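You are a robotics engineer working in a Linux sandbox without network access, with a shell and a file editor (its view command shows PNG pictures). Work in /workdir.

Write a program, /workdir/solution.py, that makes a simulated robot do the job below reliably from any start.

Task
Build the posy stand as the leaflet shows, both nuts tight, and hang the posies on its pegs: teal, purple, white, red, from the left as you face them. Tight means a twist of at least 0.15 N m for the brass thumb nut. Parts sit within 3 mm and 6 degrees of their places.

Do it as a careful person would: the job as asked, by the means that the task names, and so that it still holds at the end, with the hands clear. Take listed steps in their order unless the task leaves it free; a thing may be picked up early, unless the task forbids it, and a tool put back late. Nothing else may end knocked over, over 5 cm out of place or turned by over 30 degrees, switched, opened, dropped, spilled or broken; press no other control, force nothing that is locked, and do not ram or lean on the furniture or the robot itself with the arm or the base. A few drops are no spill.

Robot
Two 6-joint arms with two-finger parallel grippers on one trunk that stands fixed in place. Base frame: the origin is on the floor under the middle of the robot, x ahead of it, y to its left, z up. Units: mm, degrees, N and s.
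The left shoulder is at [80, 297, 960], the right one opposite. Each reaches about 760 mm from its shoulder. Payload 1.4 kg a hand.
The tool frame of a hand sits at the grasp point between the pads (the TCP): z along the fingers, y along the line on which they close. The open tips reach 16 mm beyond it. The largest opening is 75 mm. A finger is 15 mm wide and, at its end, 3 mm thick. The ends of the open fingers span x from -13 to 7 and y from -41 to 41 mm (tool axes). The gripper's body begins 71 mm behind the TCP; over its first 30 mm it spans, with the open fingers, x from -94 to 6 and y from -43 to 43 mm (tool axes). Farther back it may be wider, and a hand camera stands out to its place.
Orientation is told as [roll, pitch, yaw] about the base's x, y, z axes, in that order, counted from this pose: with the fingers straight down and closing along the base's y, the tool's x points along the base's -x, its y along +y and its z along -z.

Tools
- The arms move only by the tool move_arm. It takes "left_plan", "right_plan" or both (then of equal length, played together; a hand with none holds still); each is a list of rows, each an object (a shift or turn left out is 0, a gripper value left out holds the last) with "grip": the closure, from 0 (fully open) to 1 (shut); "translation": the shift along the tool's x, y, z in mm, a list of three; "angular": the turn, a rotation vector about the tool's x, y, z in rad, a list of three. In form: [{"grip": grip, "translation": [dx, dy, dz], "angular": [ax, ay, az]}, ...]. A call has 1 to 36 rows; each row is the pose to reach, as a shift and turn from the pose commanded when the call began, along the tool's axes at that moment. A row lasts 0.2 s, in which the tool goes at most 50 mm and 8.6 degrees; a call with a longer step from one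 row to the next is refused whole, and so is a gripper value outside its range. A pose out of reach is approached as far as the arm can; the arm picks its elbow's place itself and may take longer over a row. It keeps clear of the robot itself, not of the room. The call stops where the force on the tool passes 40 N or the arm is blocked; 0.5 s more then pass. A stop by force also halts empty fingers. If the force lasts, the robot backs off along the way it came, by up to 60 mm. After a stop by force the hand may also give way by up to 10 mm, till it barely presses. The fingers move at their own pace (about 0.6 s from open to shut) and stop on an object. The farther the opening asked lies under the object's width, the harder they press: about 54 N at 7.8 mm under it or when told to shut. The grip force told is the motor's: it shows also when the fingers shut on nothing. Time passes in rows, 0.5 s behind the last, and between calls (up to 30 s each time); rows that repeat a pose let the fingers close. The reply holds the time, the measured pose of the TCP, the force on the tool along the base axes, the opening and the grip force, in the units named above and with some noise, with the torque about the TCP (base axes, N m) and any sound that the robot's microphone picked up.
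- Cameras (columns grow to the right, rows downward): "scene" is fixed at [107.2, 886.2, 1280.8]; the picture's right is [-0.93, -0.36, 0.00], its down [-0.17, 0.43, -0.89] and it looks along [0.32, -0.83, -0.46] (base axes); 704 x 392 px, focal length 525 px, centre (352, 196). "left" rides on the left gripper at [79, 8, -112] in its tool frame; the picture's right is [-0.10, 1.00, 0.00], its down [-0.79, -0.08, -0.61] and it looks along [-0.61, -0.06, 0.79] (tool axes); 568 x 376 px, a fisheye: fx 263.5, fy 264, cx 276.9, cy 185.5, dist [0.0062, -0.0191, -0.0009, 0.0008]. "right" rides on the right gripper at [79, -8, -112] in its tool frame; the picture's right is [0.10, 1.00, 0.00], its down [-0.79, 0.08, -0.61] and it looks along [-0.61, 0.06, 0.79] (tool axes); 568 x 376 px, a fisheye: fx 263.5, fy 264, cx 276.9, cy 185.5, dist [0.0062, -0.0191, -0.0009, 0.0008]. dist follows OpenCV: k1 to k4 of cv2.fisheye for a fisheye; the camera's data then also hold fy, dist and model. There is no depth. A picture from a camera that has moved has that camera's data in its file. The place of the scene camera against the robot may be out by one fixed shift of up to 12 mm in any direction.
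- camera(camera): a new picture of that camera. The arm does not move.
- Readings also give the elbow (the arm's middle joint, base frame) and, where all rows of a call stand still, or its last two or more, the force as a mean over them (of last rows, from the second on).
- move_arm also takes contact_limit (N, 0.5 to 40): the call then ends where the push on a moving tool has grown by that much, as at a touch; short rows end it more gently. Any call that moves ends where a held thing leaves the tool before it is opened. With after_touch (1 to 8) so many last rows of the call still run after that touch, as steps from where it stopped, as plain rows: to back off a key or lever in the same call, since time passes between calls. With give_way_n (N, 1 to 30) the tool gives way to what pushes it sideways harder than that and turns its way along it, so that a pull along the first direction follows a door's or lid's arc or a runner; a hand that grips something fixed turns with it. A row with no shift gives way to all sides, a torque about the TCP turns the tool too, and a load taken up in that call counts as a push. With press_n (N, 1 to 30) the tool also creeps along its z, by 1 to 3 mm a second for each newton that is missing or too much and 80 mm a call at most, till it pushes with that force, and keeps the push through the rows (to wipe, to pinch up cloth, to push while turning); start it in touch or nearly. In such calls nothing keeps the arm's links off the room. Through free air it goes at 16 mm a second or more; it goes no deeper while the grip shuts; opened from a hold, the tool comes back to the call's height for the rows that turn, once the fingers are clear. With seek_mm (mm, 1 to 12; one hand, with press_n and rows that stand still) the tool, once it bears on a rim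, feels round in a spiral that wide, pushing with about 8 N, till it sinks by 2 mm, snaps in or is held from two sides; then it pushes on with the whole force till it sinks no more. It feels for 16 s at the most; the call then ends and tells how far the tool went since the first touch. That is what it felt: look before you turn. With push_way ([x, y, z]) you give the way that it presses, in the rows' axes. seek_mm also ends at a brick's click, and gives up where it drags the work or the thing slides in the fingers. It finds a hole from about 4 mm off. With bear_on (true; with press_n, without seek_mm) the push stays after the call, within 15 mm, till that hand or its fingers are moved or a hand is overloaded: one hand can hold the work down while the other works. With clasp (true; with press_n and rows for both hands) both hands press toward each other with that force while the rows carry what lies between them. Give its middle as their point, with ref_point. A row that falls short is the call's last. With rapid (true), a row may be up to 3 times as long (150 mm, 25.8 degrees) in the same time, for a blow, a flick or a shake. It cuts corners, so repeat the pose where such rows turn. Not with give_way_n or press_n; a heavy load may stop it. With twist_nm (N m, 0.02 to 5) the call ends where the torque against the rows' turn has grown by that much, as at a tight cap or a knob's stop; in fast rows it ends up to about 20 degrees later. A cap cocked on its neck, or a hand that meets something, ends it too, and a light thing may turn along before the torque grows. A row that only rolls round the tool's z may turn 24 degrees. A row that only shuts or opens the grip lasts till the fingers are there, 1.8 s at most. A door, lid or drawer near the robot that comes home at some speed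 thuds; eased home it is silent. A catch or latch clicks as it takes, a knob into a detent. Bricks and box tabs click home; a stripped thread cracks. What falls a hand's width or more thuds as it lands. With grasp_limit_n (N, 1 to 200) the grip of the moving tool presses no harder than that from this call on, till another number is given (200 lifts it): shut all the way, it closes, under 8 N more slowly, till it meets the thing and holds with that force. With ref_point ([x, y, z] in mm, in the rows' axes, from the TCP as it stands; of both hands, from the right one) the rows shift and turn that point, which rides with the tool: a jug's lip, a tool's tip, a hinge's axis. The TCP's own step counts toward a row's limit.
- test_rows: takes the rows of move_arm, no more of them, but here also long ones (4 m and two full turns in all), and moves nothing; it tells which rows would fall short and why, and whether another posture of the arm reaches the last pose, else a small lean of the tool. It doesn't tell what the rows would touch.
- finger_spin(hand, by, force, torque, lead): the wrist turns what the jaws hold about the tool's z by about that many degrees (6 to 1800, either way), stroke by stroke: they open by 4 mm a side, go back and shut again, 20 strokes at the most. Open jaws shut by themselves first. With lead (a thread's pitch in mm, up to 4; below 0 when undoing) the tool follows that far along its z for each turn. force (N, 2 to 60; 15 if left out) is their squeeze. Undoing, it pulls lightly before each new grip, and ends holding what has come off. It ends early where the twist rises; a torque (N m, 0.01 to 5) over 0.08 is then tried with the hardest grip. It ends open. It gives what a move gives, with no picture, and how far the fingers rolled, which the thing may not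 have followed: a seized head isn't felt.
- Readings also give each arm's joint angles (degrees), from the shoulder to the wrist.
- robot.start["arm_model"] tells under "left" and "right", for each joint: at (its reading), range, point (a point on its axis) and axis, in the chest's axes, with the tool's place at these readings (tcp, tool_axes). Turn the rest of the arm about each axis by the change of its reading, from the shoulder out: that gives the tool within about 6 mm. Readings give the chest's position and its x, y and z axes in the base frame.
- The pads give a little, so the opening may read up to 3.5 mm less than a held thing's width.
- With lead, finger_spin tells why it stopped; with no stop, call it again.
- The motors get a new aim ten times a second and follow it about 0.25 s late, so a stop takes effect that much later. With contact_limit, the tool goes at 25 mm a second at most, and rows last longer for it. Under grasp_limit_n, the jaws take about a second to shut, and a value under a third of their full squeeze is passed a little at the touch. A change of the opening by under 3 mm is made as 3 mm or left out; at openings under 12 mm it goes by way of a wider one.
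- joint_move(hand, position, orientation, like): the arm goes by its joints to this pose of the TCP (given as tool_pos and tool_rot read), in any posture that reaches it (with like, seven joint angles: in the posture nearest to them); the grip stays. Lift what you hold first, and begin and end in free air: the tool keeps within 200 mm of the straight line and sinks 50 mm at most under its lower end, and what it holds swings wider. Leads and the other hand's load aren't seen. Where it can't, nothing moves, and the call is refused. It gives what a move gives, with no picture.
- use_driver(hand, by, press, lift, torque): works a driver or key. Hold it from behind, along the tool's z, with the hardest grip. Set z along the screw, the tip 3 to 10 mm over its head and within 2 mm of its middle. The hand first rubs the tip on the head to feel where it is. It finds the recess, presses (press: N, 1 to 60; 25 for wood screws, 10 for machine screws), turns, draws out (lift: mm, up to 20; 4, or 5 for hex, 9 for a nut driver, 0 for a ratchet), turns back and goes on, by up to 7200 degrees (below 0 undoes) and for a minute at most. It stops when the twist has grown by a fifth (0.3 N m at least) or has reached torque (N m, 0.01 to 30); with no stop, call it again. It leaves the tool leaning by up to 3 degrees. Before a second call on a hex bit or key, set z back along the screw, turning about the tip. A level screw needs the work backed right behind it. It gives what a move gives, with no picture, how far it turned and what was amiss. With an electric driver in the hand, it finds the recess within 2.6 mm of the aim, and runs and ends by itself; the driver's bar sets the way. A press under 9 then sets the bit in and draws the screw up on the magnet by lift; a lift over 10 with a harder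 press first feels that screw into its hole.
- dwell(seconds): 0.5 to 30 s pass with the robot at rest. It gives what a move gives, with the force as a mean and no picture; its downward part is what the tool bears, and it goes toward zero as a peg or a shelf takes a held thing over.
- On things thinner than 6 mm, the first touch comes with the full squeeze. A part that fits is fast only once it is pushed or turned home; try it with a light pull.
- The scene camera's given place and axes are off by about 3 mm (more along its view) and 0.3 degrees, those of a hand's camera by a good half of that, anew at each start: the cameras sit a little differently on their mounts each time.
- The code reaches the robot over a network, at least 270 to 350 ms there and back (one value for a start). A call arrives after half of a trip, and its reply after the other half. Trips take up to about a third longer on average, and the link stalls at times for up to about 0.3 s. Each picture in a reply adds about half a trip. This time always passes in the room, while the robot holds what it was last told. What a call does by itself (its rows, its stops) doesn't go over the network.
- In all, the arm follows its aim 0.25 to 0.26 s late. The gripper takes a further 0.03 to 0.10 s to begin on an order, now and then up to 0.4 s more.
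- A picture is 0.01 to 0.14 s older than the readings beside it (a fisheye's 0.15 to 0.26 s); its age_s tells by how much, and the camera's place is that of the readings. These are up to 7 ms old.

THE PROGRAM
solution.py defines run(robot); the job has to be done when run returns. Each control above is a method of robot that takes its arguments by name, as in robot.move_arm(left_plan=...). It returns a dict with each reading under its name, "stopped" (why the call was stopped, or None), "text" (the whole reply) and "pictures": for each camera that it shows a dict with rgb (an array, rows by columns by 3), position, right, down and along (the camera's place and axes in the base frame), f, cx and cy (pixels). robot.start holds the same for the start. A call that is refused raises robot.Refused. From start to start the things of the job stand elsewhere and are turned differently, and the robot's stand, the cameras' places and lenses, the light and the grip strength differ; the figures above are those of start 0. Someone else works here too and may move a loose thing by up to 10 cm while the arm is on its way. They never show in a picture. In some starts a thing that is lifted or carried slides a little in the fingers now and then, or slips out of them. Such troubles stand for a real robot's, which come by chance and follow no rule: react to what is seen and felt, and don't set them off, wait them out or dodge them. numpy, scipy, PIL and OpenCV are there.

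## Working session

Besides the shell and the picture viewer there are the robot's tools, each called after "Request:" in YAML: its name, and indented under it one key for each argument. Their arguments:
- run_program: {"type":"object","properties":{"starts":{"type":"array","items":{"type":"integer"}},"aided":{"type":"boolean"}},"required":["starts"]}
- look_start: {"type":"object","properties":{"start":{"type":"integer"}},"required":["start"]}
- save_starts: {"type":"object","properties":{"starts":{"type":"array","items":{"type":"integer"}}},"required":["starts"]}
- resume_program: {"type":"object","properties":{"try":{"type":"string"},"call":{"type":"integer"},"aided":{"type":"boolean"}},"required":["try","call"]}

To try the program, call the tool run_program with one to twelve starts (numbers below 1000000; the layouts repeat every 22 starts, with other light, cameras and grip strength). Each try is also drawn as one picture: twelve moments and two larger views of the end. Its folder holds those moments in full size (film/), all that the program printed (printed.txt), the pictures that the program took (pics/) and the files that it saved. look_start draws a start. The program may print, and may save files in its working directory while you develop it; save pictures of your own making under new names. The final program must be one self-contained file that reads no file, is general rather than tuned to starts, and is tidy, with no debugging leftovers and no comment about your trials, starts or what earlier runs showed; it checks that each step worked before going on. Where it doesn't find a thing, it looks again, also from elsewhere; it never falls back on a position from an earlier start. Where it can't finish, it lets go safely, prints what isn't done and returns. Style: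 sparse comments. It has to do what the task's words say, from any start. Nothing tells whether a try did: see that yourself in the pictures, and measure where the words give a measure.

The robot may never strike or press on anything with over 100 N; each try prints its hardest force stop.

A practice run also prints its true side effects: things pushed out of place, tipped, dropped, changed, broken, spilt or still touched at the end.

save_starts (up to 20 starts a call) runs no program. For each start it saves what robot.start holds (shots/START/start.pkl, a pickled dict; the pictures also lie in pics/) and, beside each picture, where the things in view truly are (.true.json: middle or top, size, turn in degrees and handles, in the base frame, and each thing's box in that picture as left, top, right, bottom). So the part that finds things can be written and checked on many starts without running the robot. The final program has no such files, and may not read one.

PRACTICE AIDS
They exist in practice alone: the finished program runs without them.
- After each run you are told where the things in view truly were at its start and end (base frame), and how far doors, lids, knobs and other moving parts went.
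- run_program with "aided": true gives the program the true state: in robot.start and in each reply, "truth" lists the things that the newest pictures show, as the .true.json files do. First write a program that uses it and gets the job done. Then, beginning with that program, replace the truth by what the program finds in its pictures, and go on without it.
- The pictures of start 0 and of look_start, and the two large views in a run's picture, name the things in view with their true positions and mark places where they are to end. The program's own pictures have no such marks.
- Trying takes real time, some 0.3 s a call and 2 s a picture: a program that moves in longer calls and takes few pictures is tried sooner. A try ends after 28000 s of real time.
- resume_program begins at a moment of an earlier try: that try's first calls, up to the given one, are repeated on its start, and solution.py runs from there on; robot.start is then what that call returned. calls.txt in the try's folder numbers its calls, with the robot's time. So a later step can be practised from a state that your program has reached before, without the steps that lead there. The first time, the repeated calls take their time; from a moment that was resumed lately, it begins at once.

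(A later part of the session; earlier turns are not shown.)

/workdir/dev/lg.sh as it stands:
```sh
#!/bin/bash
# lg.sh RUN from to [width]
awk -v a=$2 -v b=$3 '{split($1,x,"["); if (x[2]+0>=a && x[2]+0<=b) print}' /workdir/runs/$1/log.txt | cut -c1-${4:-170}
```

```bash
cd /workdir/dev; cat u1.py; cat launch.sh; cat harness.py; ./lg.sh 062_start314 660 830 200 | head -120
```

```text
from dv import *
import harness,time,posy
np.set_printoptions(precision=1,suppress=True,linewidth=160)
def load(s):
    n,job,_=pickle.load(open(f'/workdir/runs/{s}.pkl','rb')); harness.upgrade(job); return job
sh=harness.short
if __name__=='__main__':
    job=load('052_start281/state_262'); r=job.world.rail
    for k in range(3):
        t=time.time(); arm,G,T=job.plan_turn(r); print(arm.name,place(T),yaw_of(T),np.arccos(T[2,2])/DEG,time.time()-t)
    job=load('052_start281/state_417'); r=job.world.rail
    for k in range(3):
        t=time.time(); arm,tools,press=job.plan_shove(r); print(arm.name,sh(tools[1]),sh(tools[2]),press,time.time()-t)
    job=load('052_start278/state_295'); 
    for nut in job.world.nuts:
        for k in range(2):
            t=time.time(); arm,G,T=job.plan(nut,job.nut_options(job.stud(1))); print(place(nut.pose),arm.name,sh(nut.pose@G),T is not None and place(T),time.time()-t)
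            job.mishaps.append((arm,shift(z=10)@nut.pose@G))
        arm,tools,press=job.plan_shove(nut); print(arm.name,sh(tools[1]),sh(tools[2]),press)
#!/bin/bash
# launch.sh "args of go"
cd /workdir/dev; python3 build.py; mkdir -p frozen; cp posy.py harness.py dv.py frozen/; rm -rf frozen/__pycache__
cat > /workdir/solution.py <<X
import sys; sys.path.insert(0,'/workdir/dev/frozen')
from harness import *
def run(robot): ${2:-go}(robot$1)
X
import sys,os,time,pickle,traceback
import functools
os.environ['OPENBLAS_NUM_THREADS']='1'
import posy
from dv import *
import dv
class Spy:
    def __init__(s,robot,n=0):
        s.r=robot; s.n=n; s.start=robot.start; s.Refused=robot.Refused; s.t=robot.start['t']; s.f=open('log.txt','a'); s.truth=[]
    def log(s,*a): print(f'[{s.n} {s.t:.0f}]',*a,file=s.f,flush=True)
    def __getattr__(s,name):
        def f(**k):
            s.n+=1; r=getattr(s.r,name)(**k); s.t=r.get('t',s.t); s.last=r
            if r.get('truth'): s.truth=r['truth']
            if r.get('stopped'): s.log('STOPPED',r['stopped'])
            if 'sound' in r.get('text','') or 'heard' in r.get('text',''): s.log('SOUND',[l for l in r['text'].split('\n') if 'sound' in l or 'heard' in l])
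            return r
        return f
S=None; J=None; MOT=[]; SB=[]
def log(*a): S.log(*a)
def say(*a): print(f'[{S.n} {S.t:.0f}]',*a,flush=True); S.log(*a)
def short(T): return str(np.r_[place(T),Rotation.from_matrix((T@spin(Y,180))[:3,:3]).as_euler('xyz',degrees=True)].round(1))
def instrument():
    R=posy.Rig; look=R.look; play=R.play
    def look2(self,arm):
        was=[(p.known,p.sure) for p in self.world.parts]; t=time.process_time(); before=pickle.dumps(self.world)
        view,seen=look(self,arm); pic=S.last['pictures'][arm.name]
        os.makedirs('looks',exist_ok=True)
        pickle.dump((before,arm.name,{k:v for k,v in pic.items() if k!='rgb'},cv2.imencode('.png',pic['rgb'])[1]),open(f'looks/{S.n}.pkl','wb'))
        if S.last.get('truth'): json.dump(S.last['truth'],open(f'looks/{S.n}.json','w'))
        log('look',arm.name,' '.join(f"{p.name}{'+' if r else '!'}"+(f'{p.edge.match:.2f}/{p.edge.firm:.2f}' if getattr(p,'edge',0) else '') for p,r in seen.items() if r is not None),f'{time.process_time()-t:.1f}s')
        for p,(k,s) in zip(self.world.parts,was):
            if (p.known,p.sure)!=(k,s):
                c=carry(p.pose,p.kind.middle); tr=[x for x in S.last.get('truth') or [] if (p.name+' posy' if p.kind is POSY else p.name) in x['name']]
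                tr=min(tr,key=lambda x:norm(x['centre']-c),default=None)
                log('  ',p.name,'sure' if p.sure else 'known' if p.known else 'DROPPED',c.round(),'yaw %.0f tilt %.0f'%(yaw_of(p.pose),np.arccos(np.clip(p.pose[2,2],-1,1))/DEG),'| true',tr and (tr['centre'],tr['yaw'],tr['tilt']))
        return view,seen
    def play2(self,arm,path,grips=None,**o):
        q0=arm.q.copy(); c0=self.command(arm)
        try: play(self,arm,path,grips,**o)
        finally:
            MOT.append((S.n,arm.name,q0,c0,np.array(path),arm.q.copy(),arm.held and arm.held.name))
            log('  play',arm.name,len(path),short(arm.pose),'lag',((self.command(arm)-arm.q)/DEG).round(2),'F',S.last.get(arm.name+'_contact_force'),'T',arm.twist,'w',arm.opening)
    R.look=look2; R.play=play2
    fit=posy.fit; measure=posy.World.measure; last=[None]
    def fit2(*a):
        last[0]=fit(*a); return last[0]
    def measure2(self,view,arm,parts,strict=False):
        out=measure(self,view,arm,parts,strict)
        for p,e in zip(parts,last[0]):
            if e: p.edge=posy.SimpleNamespace(match=e.match,firm=e.firm)
        return out
    posy.fit=fit2; posy.World.measure=measure2
    for cls in (posy.Handler,posy.Job):
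        for name,f in list(vars(cls).items()):
            if callable(f) and name not in ('__init__','tightness','graspable','move','spots','in_the_way','make_way','post_costs','lying_parts','walls_and','stud','options','carry_to','post_options','posy_costs','posy_options','nut_options','rail_options','sweep','loose','coming','accessible','next_step','pinch','seize','fetch','make_ready','find','work','empty_hands','sees','unsettle','unfinished','withdraw','mount','let_go','plan') and not isinstance(f,staticmethod):
                def wrap_(f,name):
                    @functools.wraps(f)
                    def g(self,*a,**k):
                        log('>',name,*[x.name if hasattr(x,'name') else x for x in a if hasattr(x,'name') or isinstance(x,(int,float,str))])
                        try: return f(self,*a,**k)
                        except ValueError as e:
                            if not hasattr(e,'told'): e.told=1; say('VALUEERROR',traceback.format_exc())
                            raise
                        except posy.Setback as e:
                            if not hasattr(e,'told'):
                                e.told=1; say('SETBACK in',name,':',e); SB.append(str(e))
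                                if SB.count(str(e))>(6 if 'slipped' in str(e) else 4): raise posy.DeadEnd('dev limit')
                            raise
                    return g
                setattr(cls,name,wrap_(f,name))
def mark(job,tag,quiet=False,**extra):
    r=job.robot; job.robot=None
    pickle.dump((S.n,job,extra),open(f'state_{tag}.pkl','wb')); job.robot=r; quiet or say('MARK',tag)
def begin(robot,state=None):
    global S,J
    instrument(); AFTER(); posy.print=lambda *a:None
    if state:
        n,job,extra=pickle.load(open('/workdir/runs/'+state+'.pkl','rb')); S=Spy(robot,n); job.robot=S; job.extra=extra; upgrade(job)
    else: S=Spy(robot); job=posy.Job(S)
    J=job; return job
def end():
    pickle.dump(MOT,open('motion.pkl','wb')); say('END cpu',round(time.process_time()))
def truth(*names):
    return [(t['name'].split()[-1],t['centre'],t['yaw'],t['tilt']) for t in S.truth if any(n in t['name'] for n in names) and t['centre'][2]>(752 if 'base' in t['name'] else 770)]

def upgrade(job):
    for k,v in dict(slid=0,setbacks=0,mishaps=[],complete=False,turned={n:0 for n in job.world.nuts}).items(): vars(job).setdefault(k,v)
    for a in job.world.arms:
        if not hasattr(a,'backlash'): a.backlash=a.state.add(a.BACKLASH)
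    for p in job.world.parts:
        for k,v in dict(astray=False,misses=0,sure=p.known,searches=0,seen_from=None,lay_as=np.eye(4)).items(): vars(p).setdefault(k,v)
        p.odds=np.pad(p.odds,(0,len(p.PLACES)-len(p.odds)),constant_values=0.01)
def NEAR(job):
    return [(p.name,carry(p.pose,p.kind.cloud).min(0)) for p in job.world.parts if p.sure and not p.astray]
class Until(Exception): pass
def go(robot,state=None,until=None):
    job=begin(robot,state); ns=job.next_step; names=[]
    def next_step():
        step=type(job).next_step(job); name=step[0].__name__
        del job.next_step; mark(job,f'{S.n}',quiet=True); job.next_step=next_step
        log('STEP',name,*[getattr(x,'name',x) for x in step[1:]])
        if name==until: raise Until
        return step
    job.next_step=next_step
    try: job.work(); say('DONE'); job.withdraw()
    except DeadEnd as e: say('FAILED',e,job.unfinished()); job.withdraw()
    except Until: pass
    finally: end()

def inject(p,most,seed):
    """dev only: let the carried part go early in its first travel"""
    rng=np.random.default_rng(seed); left=[most]; count={}
    play=posy.Rig.play; seize=posy.Handler.seize
    def seize2(self,arm,part,G): count[arm.name]=0; return seize(self,arm,part,G)
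    def play3(self,arm,path,grips=None,**o):
        if arm.held and not grips:
            count[arm.name]=count.get(arm.name,9)+1
            if count[arm.name]==2 and len(path)>14 and left[0]>0 and rng.random()<p.get(arm.held.kind.name,0):
                left[0]-=1; k=int(rng.integers(5,min(len(path)-6,30))); part=arm.held
                play(self,arm,path[:k+2],[1.0]*k+[0.45]*2,grasp_limit_n=200); say('INJECT',part.name,'at',place(arm.pose).round())
                self.grip(arm,0)
                if arm.opening<part.kind.width-6:
                    arm.held=None; part.lose(); raise posy.Setback('the %s slipped out'%part.name)
                path=path[k+2:]
        return play(self,arm,path,grips,**o)
    posy.Rig.play=play3; posy.Handler.seize=seize2
def drops(robot,state=None,until=None,p=dict(post=.4,rail=.5,nut=.5,posy=.35),most=7,seed=None):
    import zlib
    global AFTER
    AFTER=lambda: inject(p,most,zlib.crc32(str(robot.start['left_tool_pos']).encode()+robot.start['pictures']['scene']['rgb'].tobytes()) if seed is None else seed)
    go(robot,state,until)
AFTER=lambda:None

def trials(robot,state,methods,N=8):
    rng=np.random.default_rng(0)
    def insert(self,arm,above,point,watchers,within=1.0,press=0.0):
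        part=arm.held; self.unsettle(); self.check_hold(arm,*watchers); res={m:[] for m in methods}
        for k in range(N):
            err=pose(p=np.r_[rng.normal(0,0.4,2),0])
            for m in methods:
                way=carry(spin(Z,yaw_of(self.world.base.pose)+45+90*k),X)
                def at(off,lean,h): T=above(h); return err@pose(p=off*way)@about(carry(T,point),np.cross(Z,way),lean)@T
                try:
                    press,rad,turns,depth=m
                    self.align(arm,lambda:at(0,0,4.5),point,watchers,1.3); x0=(carry(part.pose,point)-carry(above(0),point))
                    if not rad: self.carry_to(arm,at(0,0,-depth),3,press)
                    else:
                        T=at(0,0,-depth)@inv(part.offset); push=(carry(above(0),point),-press*Z)
                        n=6*turns; s_=np.arange(n+1)/n; off=carry(spin(Z,60*np.arange(n+1)),X)*(rad*np.minimum(1-s_,6*s_))[:,None]
                        q=self.reach(arm,pose(p=off)@T); q=q+self.lead(arm,q[-1],push)
                        c=self.command(arm)
                        self.play(arm,np.vstack([np.linspace(c,q[0],6)[1:],q[1:],q[-1:]]))
                except Setback as e: say('skip',e); continue
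                F=S.last.get(arm.name+'_contact_force'); self.unsettle(2); self.check_hold(arm,*watchers)
                d=(carry(part.pose,point)-carry(above(0),point)); res[m].append(float(round(d[2],1))); log('TRIAL',m,k,x0.round(1),d.round(1),F,[(t['centre'],t['yaw'],t['tilt']) for t in S.truth if 'stand base' in t['name']])
                self.line(arm,arm.pose,shake=1.0)
                self.carry_to(arm,above(9),2,shake=1); self.unsettle(3); self.sees(part,arm,*watchers)
        for m in methods: say(m,res[m])
        raise Until
    posy.Job.insert=insert
    go(robot,state)

def replay(robot,run,look,call,cuts):
    """plays a logged path in pieces, with scene pictures"""
    import looks
    job=begin(robot); job.world=looks.load(run,look)[0]
    M=pickle.load(open(f'/workdir/runs/{run}/motion.pkl','rb')); n,name,q0,c0,path,q1,held=[m for m in M if m[0]==call][0]
    arm=getattr(job.world,name); arm.aim=arm.chain.tool(c0); at=0
    def show(k):
        r=robot.camera(camera='scene'); print(k,[(t['centre'],t['yaw'],t['tilt']) for t in r['truth'] if 'stand base' in t['name'] or 'rail' in t['name']])
        cv2.imwrite(f'rp_{k:02d}.png',r['pictures']['scene']['rgb'][:,:,::-1])
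    show(0)
    for k in cuts:
        job.play(arm,path[at:k]); at=k; print(S.last['stopped'],S.last['text']); show(k)

def resync(robot,run,look,call):
    import looks
    job=begin(robot); job.world=looks.load(run,look)[0]
    M=pickle.load(open(f'/workdir/runs/{run}/motion.pkl','rb')); n,name,q0,c0,path,q1,held=[m for m in M if m[0]==call][0]
    arm=getattr(job.world,name); arm.aim=arm.chain.tool(c0)
    rows=lambda p:[{"translation": d[:3].tolist(), "angular": d[3:].tolist()} for d in nudge_of(inv(arm.aim) @ arm.chain.tool(p))]
    r=robot.test_rows(right_plan=rows(path[:36])); print({k:v for k,v in r.items() if k!='truth'})
    job.play(arm,path[:36]); r=S.last; print({k:v for k,v in r.items() if k not in('text','truth') and 'left' not in k})
    try:
        r=robot.joint_move(hand='right',position=r['right_tool_pos'],orientation=r['right_tool_rot'],like=r['right_joint angles']); print(r['text']); arm.aim=arm.reading(S.last)
    except robot.Refused as e: print('refused',e); arm.aim=arm.chain.tool(path[29])
    job.play(arm,path[28::-1]); print('lag',(job.command(arm)-arm.q)/DEG)
    job.play(arm,path[0]+posy.SHAKE); print('lag',(job.command(arm)-arm.q)/DEG)
    r=robot.move_arm(right_plan=[{"translation":[0,0,-10]}],contact_limit=0.5); print(r['stopped'])

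def tease(robot,state):
    posy.STEM_HOLDS=tuple(h for h in posy.STEM_HOLDS if h[2]>-35)
    t=posy.Handler.tease_out
    def pick(self,arm,part,G): raise Until
    posy.Handler.pick=pick
    go(robot,state)

def shove(robot,state,until=None):
    """dev only: shove every loose nut once before going on"""
    ns=posy.Job.next_step; done=[]
    def next_step(job):
        if not done:
            done.append(1)
            for p in job.loose(job.world.nuts)+job.loose(job.world.posies)[:1]:
                for k in range(2):
                    job.find(p); a=carry(p.pose,p.kind.centre); job.tease_out(p); job.find(p); say('SHOVED',p.name,a.round(),carry(p.pose,p.kind.centre).round())
        return ns(job)
    posy.Job.next_step=next_step
    go(robot,state,until)

def dragslip(robot,state=None,until=None,plan=(3,2,4),silent=False):
    """dev only: lose the post on some leg of a drag"""
    def after():
        drag=posy.Job.drag; line=posy.Rig.line; left=list(plan); legs=[None]
        def drag2(self,*a):
            legs[0]=left.pop(0) if left else None
            try: return drag(self,*a)
            finally: legs[0]=None
        def line2(self,arm,T,mm=14.0,push=None,shake=0.0):
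            line(self,arm,T,mm,push,shake)
            if legs[0] and push and mm==7:
                legs[0]-=1
                if not legs[0]:
                    self.grip(arm,35); line(self,arm,arm.pose@shift(z=-40)); self.grip(arm,0); say('INJECT slip in drag')
        posy.Job.drag=drag2; posy.Rig.line=line2
    global AFTER
    AFTER=after
    go(robot,state,until)
def displace(robot,state,until=None,d=(35,-25,8)):
    """dev only: the estimate of the base is off, as after a bump"""
    b=begin
    def begin2(robot,state):
        job=b(robot,state); base=job.world.base
        base.local=shift(d[0],d[1],0)@base.local@spin(Z,d[2]); return job
    globals()['begin']=begin2
    go(robot,state,until)

def replay2(robot,run,look,plan):
    import looks
    job=begin(robot); job.world=looks.load(run,look)[0]
    M=pickle.load(open(f'/workdir/runs/{run}/motion.pkl','rb'))
    def show(k):
        r=robot.camera(camera='scene'); print(k,[(t['centre'],t['yaw'],t['tilt']) for t in r['truth'] if 'stand base' in t['name'] or 'post' in t['name']])
        cv2.imwrite(f'rp_{k}.png',r['pictures']['scene']['rgb'][:,:,::-1])
    show('0')
    for call,cuts in plan:
        n,name,q0,c0,path,q1,held=[m for m in M if m[0]==call][0]
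        arm=getattr(job.world,name); arm.aim=arm.chain.tool(c0); at=0
        for k in cuts:
            job.play(arm,path[at:k]); at=k; show(f'{call}_{k}')
[660 1967]   play right 2 [ 419.7 -184.6  761.6    1.1   24.9  -42.9] lag [ 0.07 -0.05 -0.07  0.03  0.26 -0.03] F [1.3, -0.2, -0.5] T 0.01 w 11.0
[661 1970]   play right 9 [ 418.7 -184.5  803.7    0.8   25.1  -43.1] lag [ 0.04 -0.45 -0.24  0.28  0.29 -0.13] F [-0.2, 0.1, -0.5] T -0.02 w 11.0
[663 1984]   play right 61 [374.1  55.3 934.4   0.8 -64.6  -1.5] lag [ 0.29  0.41 -0.36 -0.34 -0.73  0.04] F [0.9, -0.6, -0.4] T 0.04 w 11.0
[663 1984] > watch right 25 0.3
[664 1986]   play left 2 [ 270.2  390.2 1009.4    0.2  -10.    20. ] lag [ 0.03 -0.15  0.01  0.01 -0.07  0.06] F [0.0, 0.1, -0.4] T 0.02 w 0.0
[665 1993]   play left 32 [ 510.2  113.  1041.5   18.   -47.8  -90.3] lag [-0.15  0.04  0.15 -0.09 -0.24  0.22] F [-1.4, 1.4, -1.2] T 0.03 w 0.0
[665 1993] > check_hold right left
[666 1993] look right base+1.00/1.00 rail+0.85/0.65 post+1.00/1.00 post+0.99/0.98 teal+0.89/0.83 purple+0.89/0.70 red!0.00/0.15 nut+0.96/0.93 nut+0.87/0.75 0.2s
[667 1993] look left rail+0.95/0.81 post+1.00/1.00 teal+0.73/0.60 purple+0.75/0.63 white+1.00/1.00 red!0.00/0.10 nut+0.88/0.83 0.3s
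[667 1993] > align right 2.0
[668 1998]   play right 13 [398.4  56.  928.4   1.  -65.1  -1.3] lag [-0.02 -0.07 -0.45  0.21  0.08  0.01] F [-0.2, -1.1, 0.6] T -0.01 w 11.0
[669 1998] look right base+1.00/1.00 rail+0.95/0.92 post+1.00/1.00 post+0.94/0.81 teal+0.97/0.93 purple+0.92/0.81 red!0.00/0.11 nut+1.00/1.00 nut+0.93/0.90 0.2s
[670 1998] look left rail+0.97/0.88 post+1.00/1.00 purple+0.73/0.66 white+0.96/0.91 red!0.00/0.10 nut+0.92/0.87 0.2s
[671 2004]   play right 19 [428.9  53.7 923.5   1.  -65.1  -1.5] lag [ 0.12  0.05 -0.45  0.02  0.11  0.  ] F [0.0, -0.1, -0.5] T 0.02 w 11.0
[672 2007]   play right 10 [428.2  55.2 918.4   1.  -65.1  -1.2] lag [-0.02 -0.02 -0.41  0.16  0.01  0.15] F [0.0, -1.0, 0.4] T 0.0 w 11.0
[673 2008]   play right 2 [428.7  55.8 918.5   1.8 -65.1  -1.8] lag [ 0.06  0.01 -0.5   0.48 -0.27  0.13] F [0.4, 0.4, 0.0] T 0.01 w 30.0
[674 2011]   play right 8 [376.1  57.8 926.6   2.2 -64.8  -2.2] lag [ 0.2  -0.54  0.01  0.27 -0.13 -0.18] F [1.1, 0.3, -0.6] T 0.06 w 30.0
[674 2011] > expect right white
[675 2011] look right base+1.00/1.00 rail+0.89/0.80 post+1.00/1.00 post+0.99/0.98 teal+0.95/0.90 purple+0.97/0.91 white+0.89/0.69 red!0.00/0.14 nut+0.99/0.97 nut+0.93/0.86 0.2s
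[675 2011] STEP hang red 90.0
[675 2011] > hang red 90.0
[675 2011] > free_up red
[675 2011] > pick right red
[676 2020]   play left 32 [ 272.1  389.5 1009.6   -0.1  -10.4   19.6] lag [ 0.16  0.04 -0.17  0.41  0.2  -0.13] F [0.1, 0.3, 0.5] T 0.02 w 0.0
[677 2021]   play right 2 [376.9  56.2 925.9   1.4 -64.6  -1.6] lag [ 0.25 -0.57  0.11 -0.17 -0.17 -0.19] F [0.4, 1.1, -0.8] T 0.0 w 45.1
[679 2031]   play right 37 [ 678.9 -130.7  806.4    0.2  -50.4   26.7] lag [ 0.25  0.54 -0.76  0.28  0.19 -0.11] F [-1.3, -0.4, 0.8] T 0.01 w 45.1
[679 2031] > confirm right red
[680 2031] look right red!0.00/0.02 0.3s
[681 2033]   play right 5 [ 678.7 -131.2  853.4    0.3  -50.5   26.6] lag [ 0.1  -0.05 -0.94  0.95  0.06 -0.01] F [0.5, 0.4, -0.6] T 0.0 w 45.1
[682 2033] look right red!0.00/0.02 0.2s
[682 2033] SETBACK in confirm : the red isn't where it was
[682 2033] > review
[682 2033] > expect rail post post teal purple white nut nut
[682 2033] > inspect
[683 2040]   play right 25 [ 272.3 -390.4 1010.2    0.1  -10.3  -19.8] lag [-0.04 -0.28  0.04  0.38  0.06  0.16] F [0.0, -0.2, -0.4] T -0.03 w 45.1
[684 2042]   play left 2 [ 271.7  389.6 1009.4   -0.1  -10.4   19.7] lag [ 0.1   0.12 -0.28  0.44  0.19 -0.1 ] F [0.7, -0.6, 0.7] T -0.02 w 0.0
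[685 2048]   play left 26 [363.2  43.8 976.8  33.2 -24.5 -70.4] lag [-0.38  0.05  0.13 -0.36  0.39  0.11] F [-0.3, 1.6, 0.2] T -0.01 w 0.0
[686 2048] look left base+1.00/1.00 rail+0.88/0.65 post+0.99/0.97 purple+0.97/0.88 white+0.81/0.77 0.6s
[686 2048]    red known [674. -70. 751.] yaw 24 tilt 1 | true ([716.0, -56.0, 751.0], -67.0, 90)
[686 2048] > inspect
[687 2050]   play left 2 [363.5  44.1 977.   33.2 -24.5 -70.4] lag [-0.38  0.05  0.15 -0.38  0.39  0.11] F [-0.1, 0.3, -0.5] T -0.02 w 0.0
[689 2062]   play left 43 [444.7 317.2 904.8 -14.7 -48.8  30.9] lag [-0.07 -0.15 -0.12  0.41 -0.01 -0.35] F [-0.7, 0.3, -0.1] T 0.05 w 0.0
[690 2062] look left base+0.96/0.89 rail+0.91/0.80 post+0.99/0.98 teal+0.98/0.93 nut+0.99/0.96 0.8s
[690 2062] > inspect
[691 2069]   play left 24 [ 270.7  390.5 1008.1    0.2  -10.3   20.1] lag [ 0.09  0.07 -0.44  0.52 -0.05  0.27] F [-0.1, -0.2, 0.0] T 0.01 w 0.0
[692 2070]   play right 2 [ 271.  -390.4 1010.8    0.   -10.4  -19.8] lag [ 0.07  0.06 -0.11  0.3   0.04  0.27] F [1.0, -0.7, 0.7] T 0.02 w 0.0
[693 2076]   play right 26 [ 423.1  -40.  1020.7   -7.9  -76.8    5.2] lag [ 0.12  0.2  -0.25 -0.1  -0.17  0.21] F [0.8, -0.4, 0.8] T 0.06 w 0.0
[694 2076] look right rail+0.96/0.94 teal+0.90/0.91 purple+0.91/0.83 white+0.97/0.89 nut+1.00/1.00 nut+1.00/1.00 0.6s
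[694 2076] > inspect
[695 2078]   play right 2 [ 423.5  -40.3 1020.8   -7.4  -76.8    4.7] lag [ 0.13  0.19 -0.24 -0.09 -0.18  0.22] F [0.3, 0.1, 0.8] T 0.02 w 0.0
[696 2086]   play right 32 [ 651.  -150.7  891.3  -21.8  -45.7   14.3] lag [ 0.15  0.47 -0.37 -0.09 -0.36  0.04] F [-5.3, -0.9, -1.1] T -0.01 w 0.0
[697 2086] look right red+1.00/1.00 0.6s
[697 2086]    red sure [682. -72. 747.] yaw 24 tilt 1 | true ([716.0, -56.0, 751.0], -67.0, 90)
[697 2086] STEP hang red 90.0
[697 2086] > hang red 90.0
[697 2086] > free_up red
[697 2086] > tease_out red
[697 2086] > plan_shove red
[698 2092]   play right 2 [ 651.2 -150.4  891.2  -21.8  -45.9   14.3] lag [ 0.13  0.44 -0.38  0.06 -0.34  0.03] F [-1.6, -0.9, -0.3] T 0.02 w 0.0
[699 2096]   play right 19 [ 680.2 -121.2  802.7  -18.9  -49.4   71.8] lag [-0.1   0.57 -0.71  0.02  0.6  -0.21] F [-2.1, 0.1, 0.5] T -0.04 w 0.0
[699 2096] > confirm right red
[700 2096] look right base+0.74/0.51 rail+0.95/0.83 post+1.00/1.00 teal+0.98/0.96 purple+0.97/0.94 white+1.00/1.00 red+0.93/0.83 nut+1.00/1.00 0.2s
[701 2101]   play right 14 [ 677.4 -120.9  766.5  -18.8  -49.7   72. ] lag [ 0.14  0.08 -0.59  0.32  0.07  0.05] F [-1.2, -0.1, 0.1] T 0.01 w 0.0
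[702 2103]   play right 7 [ 680.1 -120.6  759.9  -19.5  -49.9   72.4] lag [ 0.18  0.35 -0.16  0.12  0.18 -0.01] F [1.0, 0.5, -0.6] T -0.01 w 0.0
[703 2109]   play right 24 [657.2 -67.2 754.7 -19.1 -50.   72.4] lag [ 0.34 -0.14 -0.36  0.58 -0.26  0.16] F [1.6, 0.3, 0.3] T 0.01 w 0.0
[704 2111]   play right 7 [656.4 -67.9 793.9 -18.1 -49.5  71.6] lag [ 0.08 -0.83  0.42 -0.54  0.16  0.06] F [-1.1, 0.5, -0.6] T 0.04 w 0.0
[704 2111] > inspect
[705 2112]   play right 2 [656.4 -67.9 794.  -18.1 -49.5  71.6] lag [ 0.08 -0.82  0.42 -0.55  0.16  0.06] F [-0.1, 0.7, -0.4] T 0.01 w 0.0
[706 2114]   play right 7 [ 596.2 -101.5  852.    -5.5  -48.3   71.1] lag [-0.2  -0.38 -0.2   0.05  0.36  0.09] F [4.5, 0.6, -1.4] T 0.06 w 0.0
[707 2114] look right base+0.91/0.68 rail+0.82/0.76 post+0.95/0.85 post+0.98/0.96 teal+0.87/0.79 purple+0.96/0.94 white+1.00/1.00 nut+1.00/1.00 0.7s
[707 2114]    red known [684. -24. 746.] yaw -23 tilt 3 | true ([715.0, -51.0, 751.0], -113.0, 90)
[707 2114] > inspect
[708 2117]   play right 2 [ 597.  -100.9  851.4   -5.5  -48.1   70.9] lag [-0.15 -0.46 -0.05 -0.03  0.51 -0.  ] F [0.1, -0.2, -0.4] T -0.01 w 0.0
[709 2122]   play right 23 [ 664.9 -108.1  857.2   -0.9  -52.5   -5.9] lag [ 0.23  0.59 -0.83  0.49 -0.13  0.09] F [1.3, -0.3, -0.4] T 0.01 w 0.0
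[710 2122] look right red+0.98/0.97 0.7s
[710 2122]    red sure [677. -28. 749.] yaw -24 tilt 1 | true ([715.0, -51.0, 751.0], -113.0, 90)
[710 2122] > tease_out red
[710 2122] > plan_shove red
[710 2122] SETBACK in plan_shove : can't get at the red
[710 2122] > review
[710 2122] > expect rail post post teal purple white nut nut
[710 2122] > inspect
[711 2138]   play right 26 [ 271.1 -391.3 1010.8   -0.2  -10.4  -20.2] lag [ 0.06 -0.03 -0.08  0.35  0.31 -0.13] F [0.7, -0.6, -0.1] T 0.03 w 0.0
[712 2139]   play left 2 [ 270.8  390.8 1009.     0.2  -10.4   20.1] lag [ 0.03  0.1  -0.26  0.41 -0.04  0.22] F [-0.1, 0.0, -0.5] T -0.01 w 0.0
[713 2146]   play left 26 [391.5  13.9 999.8 -23.7 -54.   -9.4] lag [-0.24  0.13 -0.16  0.1  -0.01 -0.14] F [0.3, 0.6, 0.0] T -0.01 w 0.0
[714 2146] look left rail+0.93/0.78 post+0.99/0.95 teal+0.96/0.90 purple+0.99/0.94 white+0.94/0.82 nut+0.98/0.95 1.1s
[714 2146] > inspect
[715 2149]   play left 2 [ 391.8   14.3 1000.4  -23.7  -54.    -9.4] lag [-0.25  0.08 -0.06 -0.04  0.03 -0.09] F [0.4, 0.7, 0.8] T 0.0 w 0.0
[716 2154]   play left 23 [402.1 288.6 909.8  11.6 -53.2  12.1] lag [ 0.   -0.22  0.26 -0.09  0.34 -0.16] F [0.3, 0.2, -0.7] T -0.02 w 0.0
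[717 2154] look left base+1.00/1.00 rail+0.88/0.82 post+0.70/0.52 teal+0.87/0.65 purple+0.96/0.91 1.0s
[717 2154] > inspect
[718 2157]   play left 2 [402.1 288.3 909.4  11.5 -53.2  12.2] lag [-0.02 -0.21  0.25 -0.08  0.35 -0.18] F [-0.2, -0.3, -0.1] T -0.02 w 0.0
[719 2160]   play left 8 [404.7 294.2 997.8  -6.1 -61.5  40.7] lag [-0.12 -0.34  0.01 -0.17  0.39 -0.04] F [2.2, -0.8, 1.4] T -0.04 w 0.0
[720 2160] look left rail+0.93/0.89 post+1.00/1.00 teal+0.95/0.86 nut+0.97/0.94 0.8s
[720 2160] > inspect
[721 2166]   play left 19 [ 270.5  390.1 1008.8    0.3  -10.2   20.1] lag [ 0.15 -0.02 -0.26  0.35 -0.24  0.31] F [-0.3, -0.7, 0.2] T -0.03 w 0.0
[722 2167]   play right 2 [ 270.7 -391.3 1010.6   -0.2  -10.4  -20.3] lag [ 0.1   0.05 -0.2   0.39  0.32 -0.18] F [0.0, -0.6, 0.5] T -0.01 w 0.0
[723 2173]   play right 25 [ 640.9 -130.2  880.1  -15.8  -39.2   62.4] lag [ 0.2   0.3  -0.26 -0.07  0.25 -0.01] F [-2.6, -0.9, 0.2] T -0.03 w 0.0
[724 2173] look right base+0.90/0.73 rail+0.95/0.90 post+0.90/0.84 post+0.99/0.98 teal+0.96/0.94 purple+1.00/1.00 white+1.00/1.00 nut+1.00/1.00 0.7s
[724 2173]    red known [691. -15. 733.] yaw -27 tilt 5 | true ([715.0, -51.0, 751.0], -113.0, 90)
[724 2173] > inspect
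[725 2175]   play right 2 [ 641.6 -131.   879.9  -15.9  -39.2   62.3] lag [ 0.19  0.29 -0.23 -0.09  0.26 -0.02] F [-2.6, -0.5, -0.3] T -0.01 w 0.0
[726 2180]   play right 22 [670.7 -96.2 870.4  26.4 -35.9 -26.5] lag [ 0.19  0.53 -0.93  0.57 -0.14  0.4 ] F [-1.2, -0.8, 0.2] T 0.0 w 0.0
[727 2180] look right red+0.98/0.92 0.8s
[727 2180]    red sure [678. -27. 744.] yaw -25 tilt 3 | true ([715.0, -51.0, 751.0], -113.0, 90)
[727 2180] STEP hang red 90.0
[727 2180] > hang red 90.0
[727 2180] > free_up red
[727 2180] > tease_out red
[727 2180] > plan_shove red
[728 2186]   play right 2 [670.9 -95.3 870.5  26.5 -35.9 -26.5] lag [ 0.18  0.51 -0.89  0.55 -0.13  0.4 ] F [-0.5, 0.5, 0.3] T 0.01 w 0.0
[729 2190]   play right 17 [658.  -30.5 809.8  -1.3 -48.7  39.5] lag [ 0.21  0.62 -0.75  0.54 -0.03  0.05] F [0.3, -0.5, -0.5] T -0.01 w 0.0
[729 2190] > confirm right red
[730 2190] look right base+1.00/1.00 post+1.00/1.00 red+0.98/0.92 0.2s
[731 2195]   play right 14 [656.5 -28.5 774.   -1.3 -48.6  39.5] lag [ 0.01  0.33 -0.77  0.79  0.11 -0.04] F [1.2, 0.8, -0.1] T 0.02 w 0.0
[732 2198]   play right 10 [655.7 -29.5 772.1  -1.2 -48.2  39.5] lag [ 0.04  0.3  -0.88  0.74  0.    0.09] F [-1.3, -0.2, 0.1] T 0.03 w 0.0
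[733 2203]   play right 21 [658.7 -27.9 768.4  -1.1 -48.9  39.4] lag [ 0.06  2.75  0.73  2.1  -0.43 -0.13] F [-1.9, -1.7, 5.2] T 0.0 w 0.0
[734 2207]   play right 15 [654.1 -44.7 768.5  -0.4 -51.5  41. ] lag [-0.94  1.84  0.95  5.07 -2.26 -0.43] F [-2.3, 1.1, 5.4] T 0.02 w 0.0
[735 2210]   play right 12 [652.8 -47.9 806.5  -0.2 -50.6  40.6] lag [ 0.21 -0.42 -0.57  0.17  0.27  0.13] F [-1.1, -0.6, -0.7] T 0.01 w 0.0
[735 2210] > inspect
```

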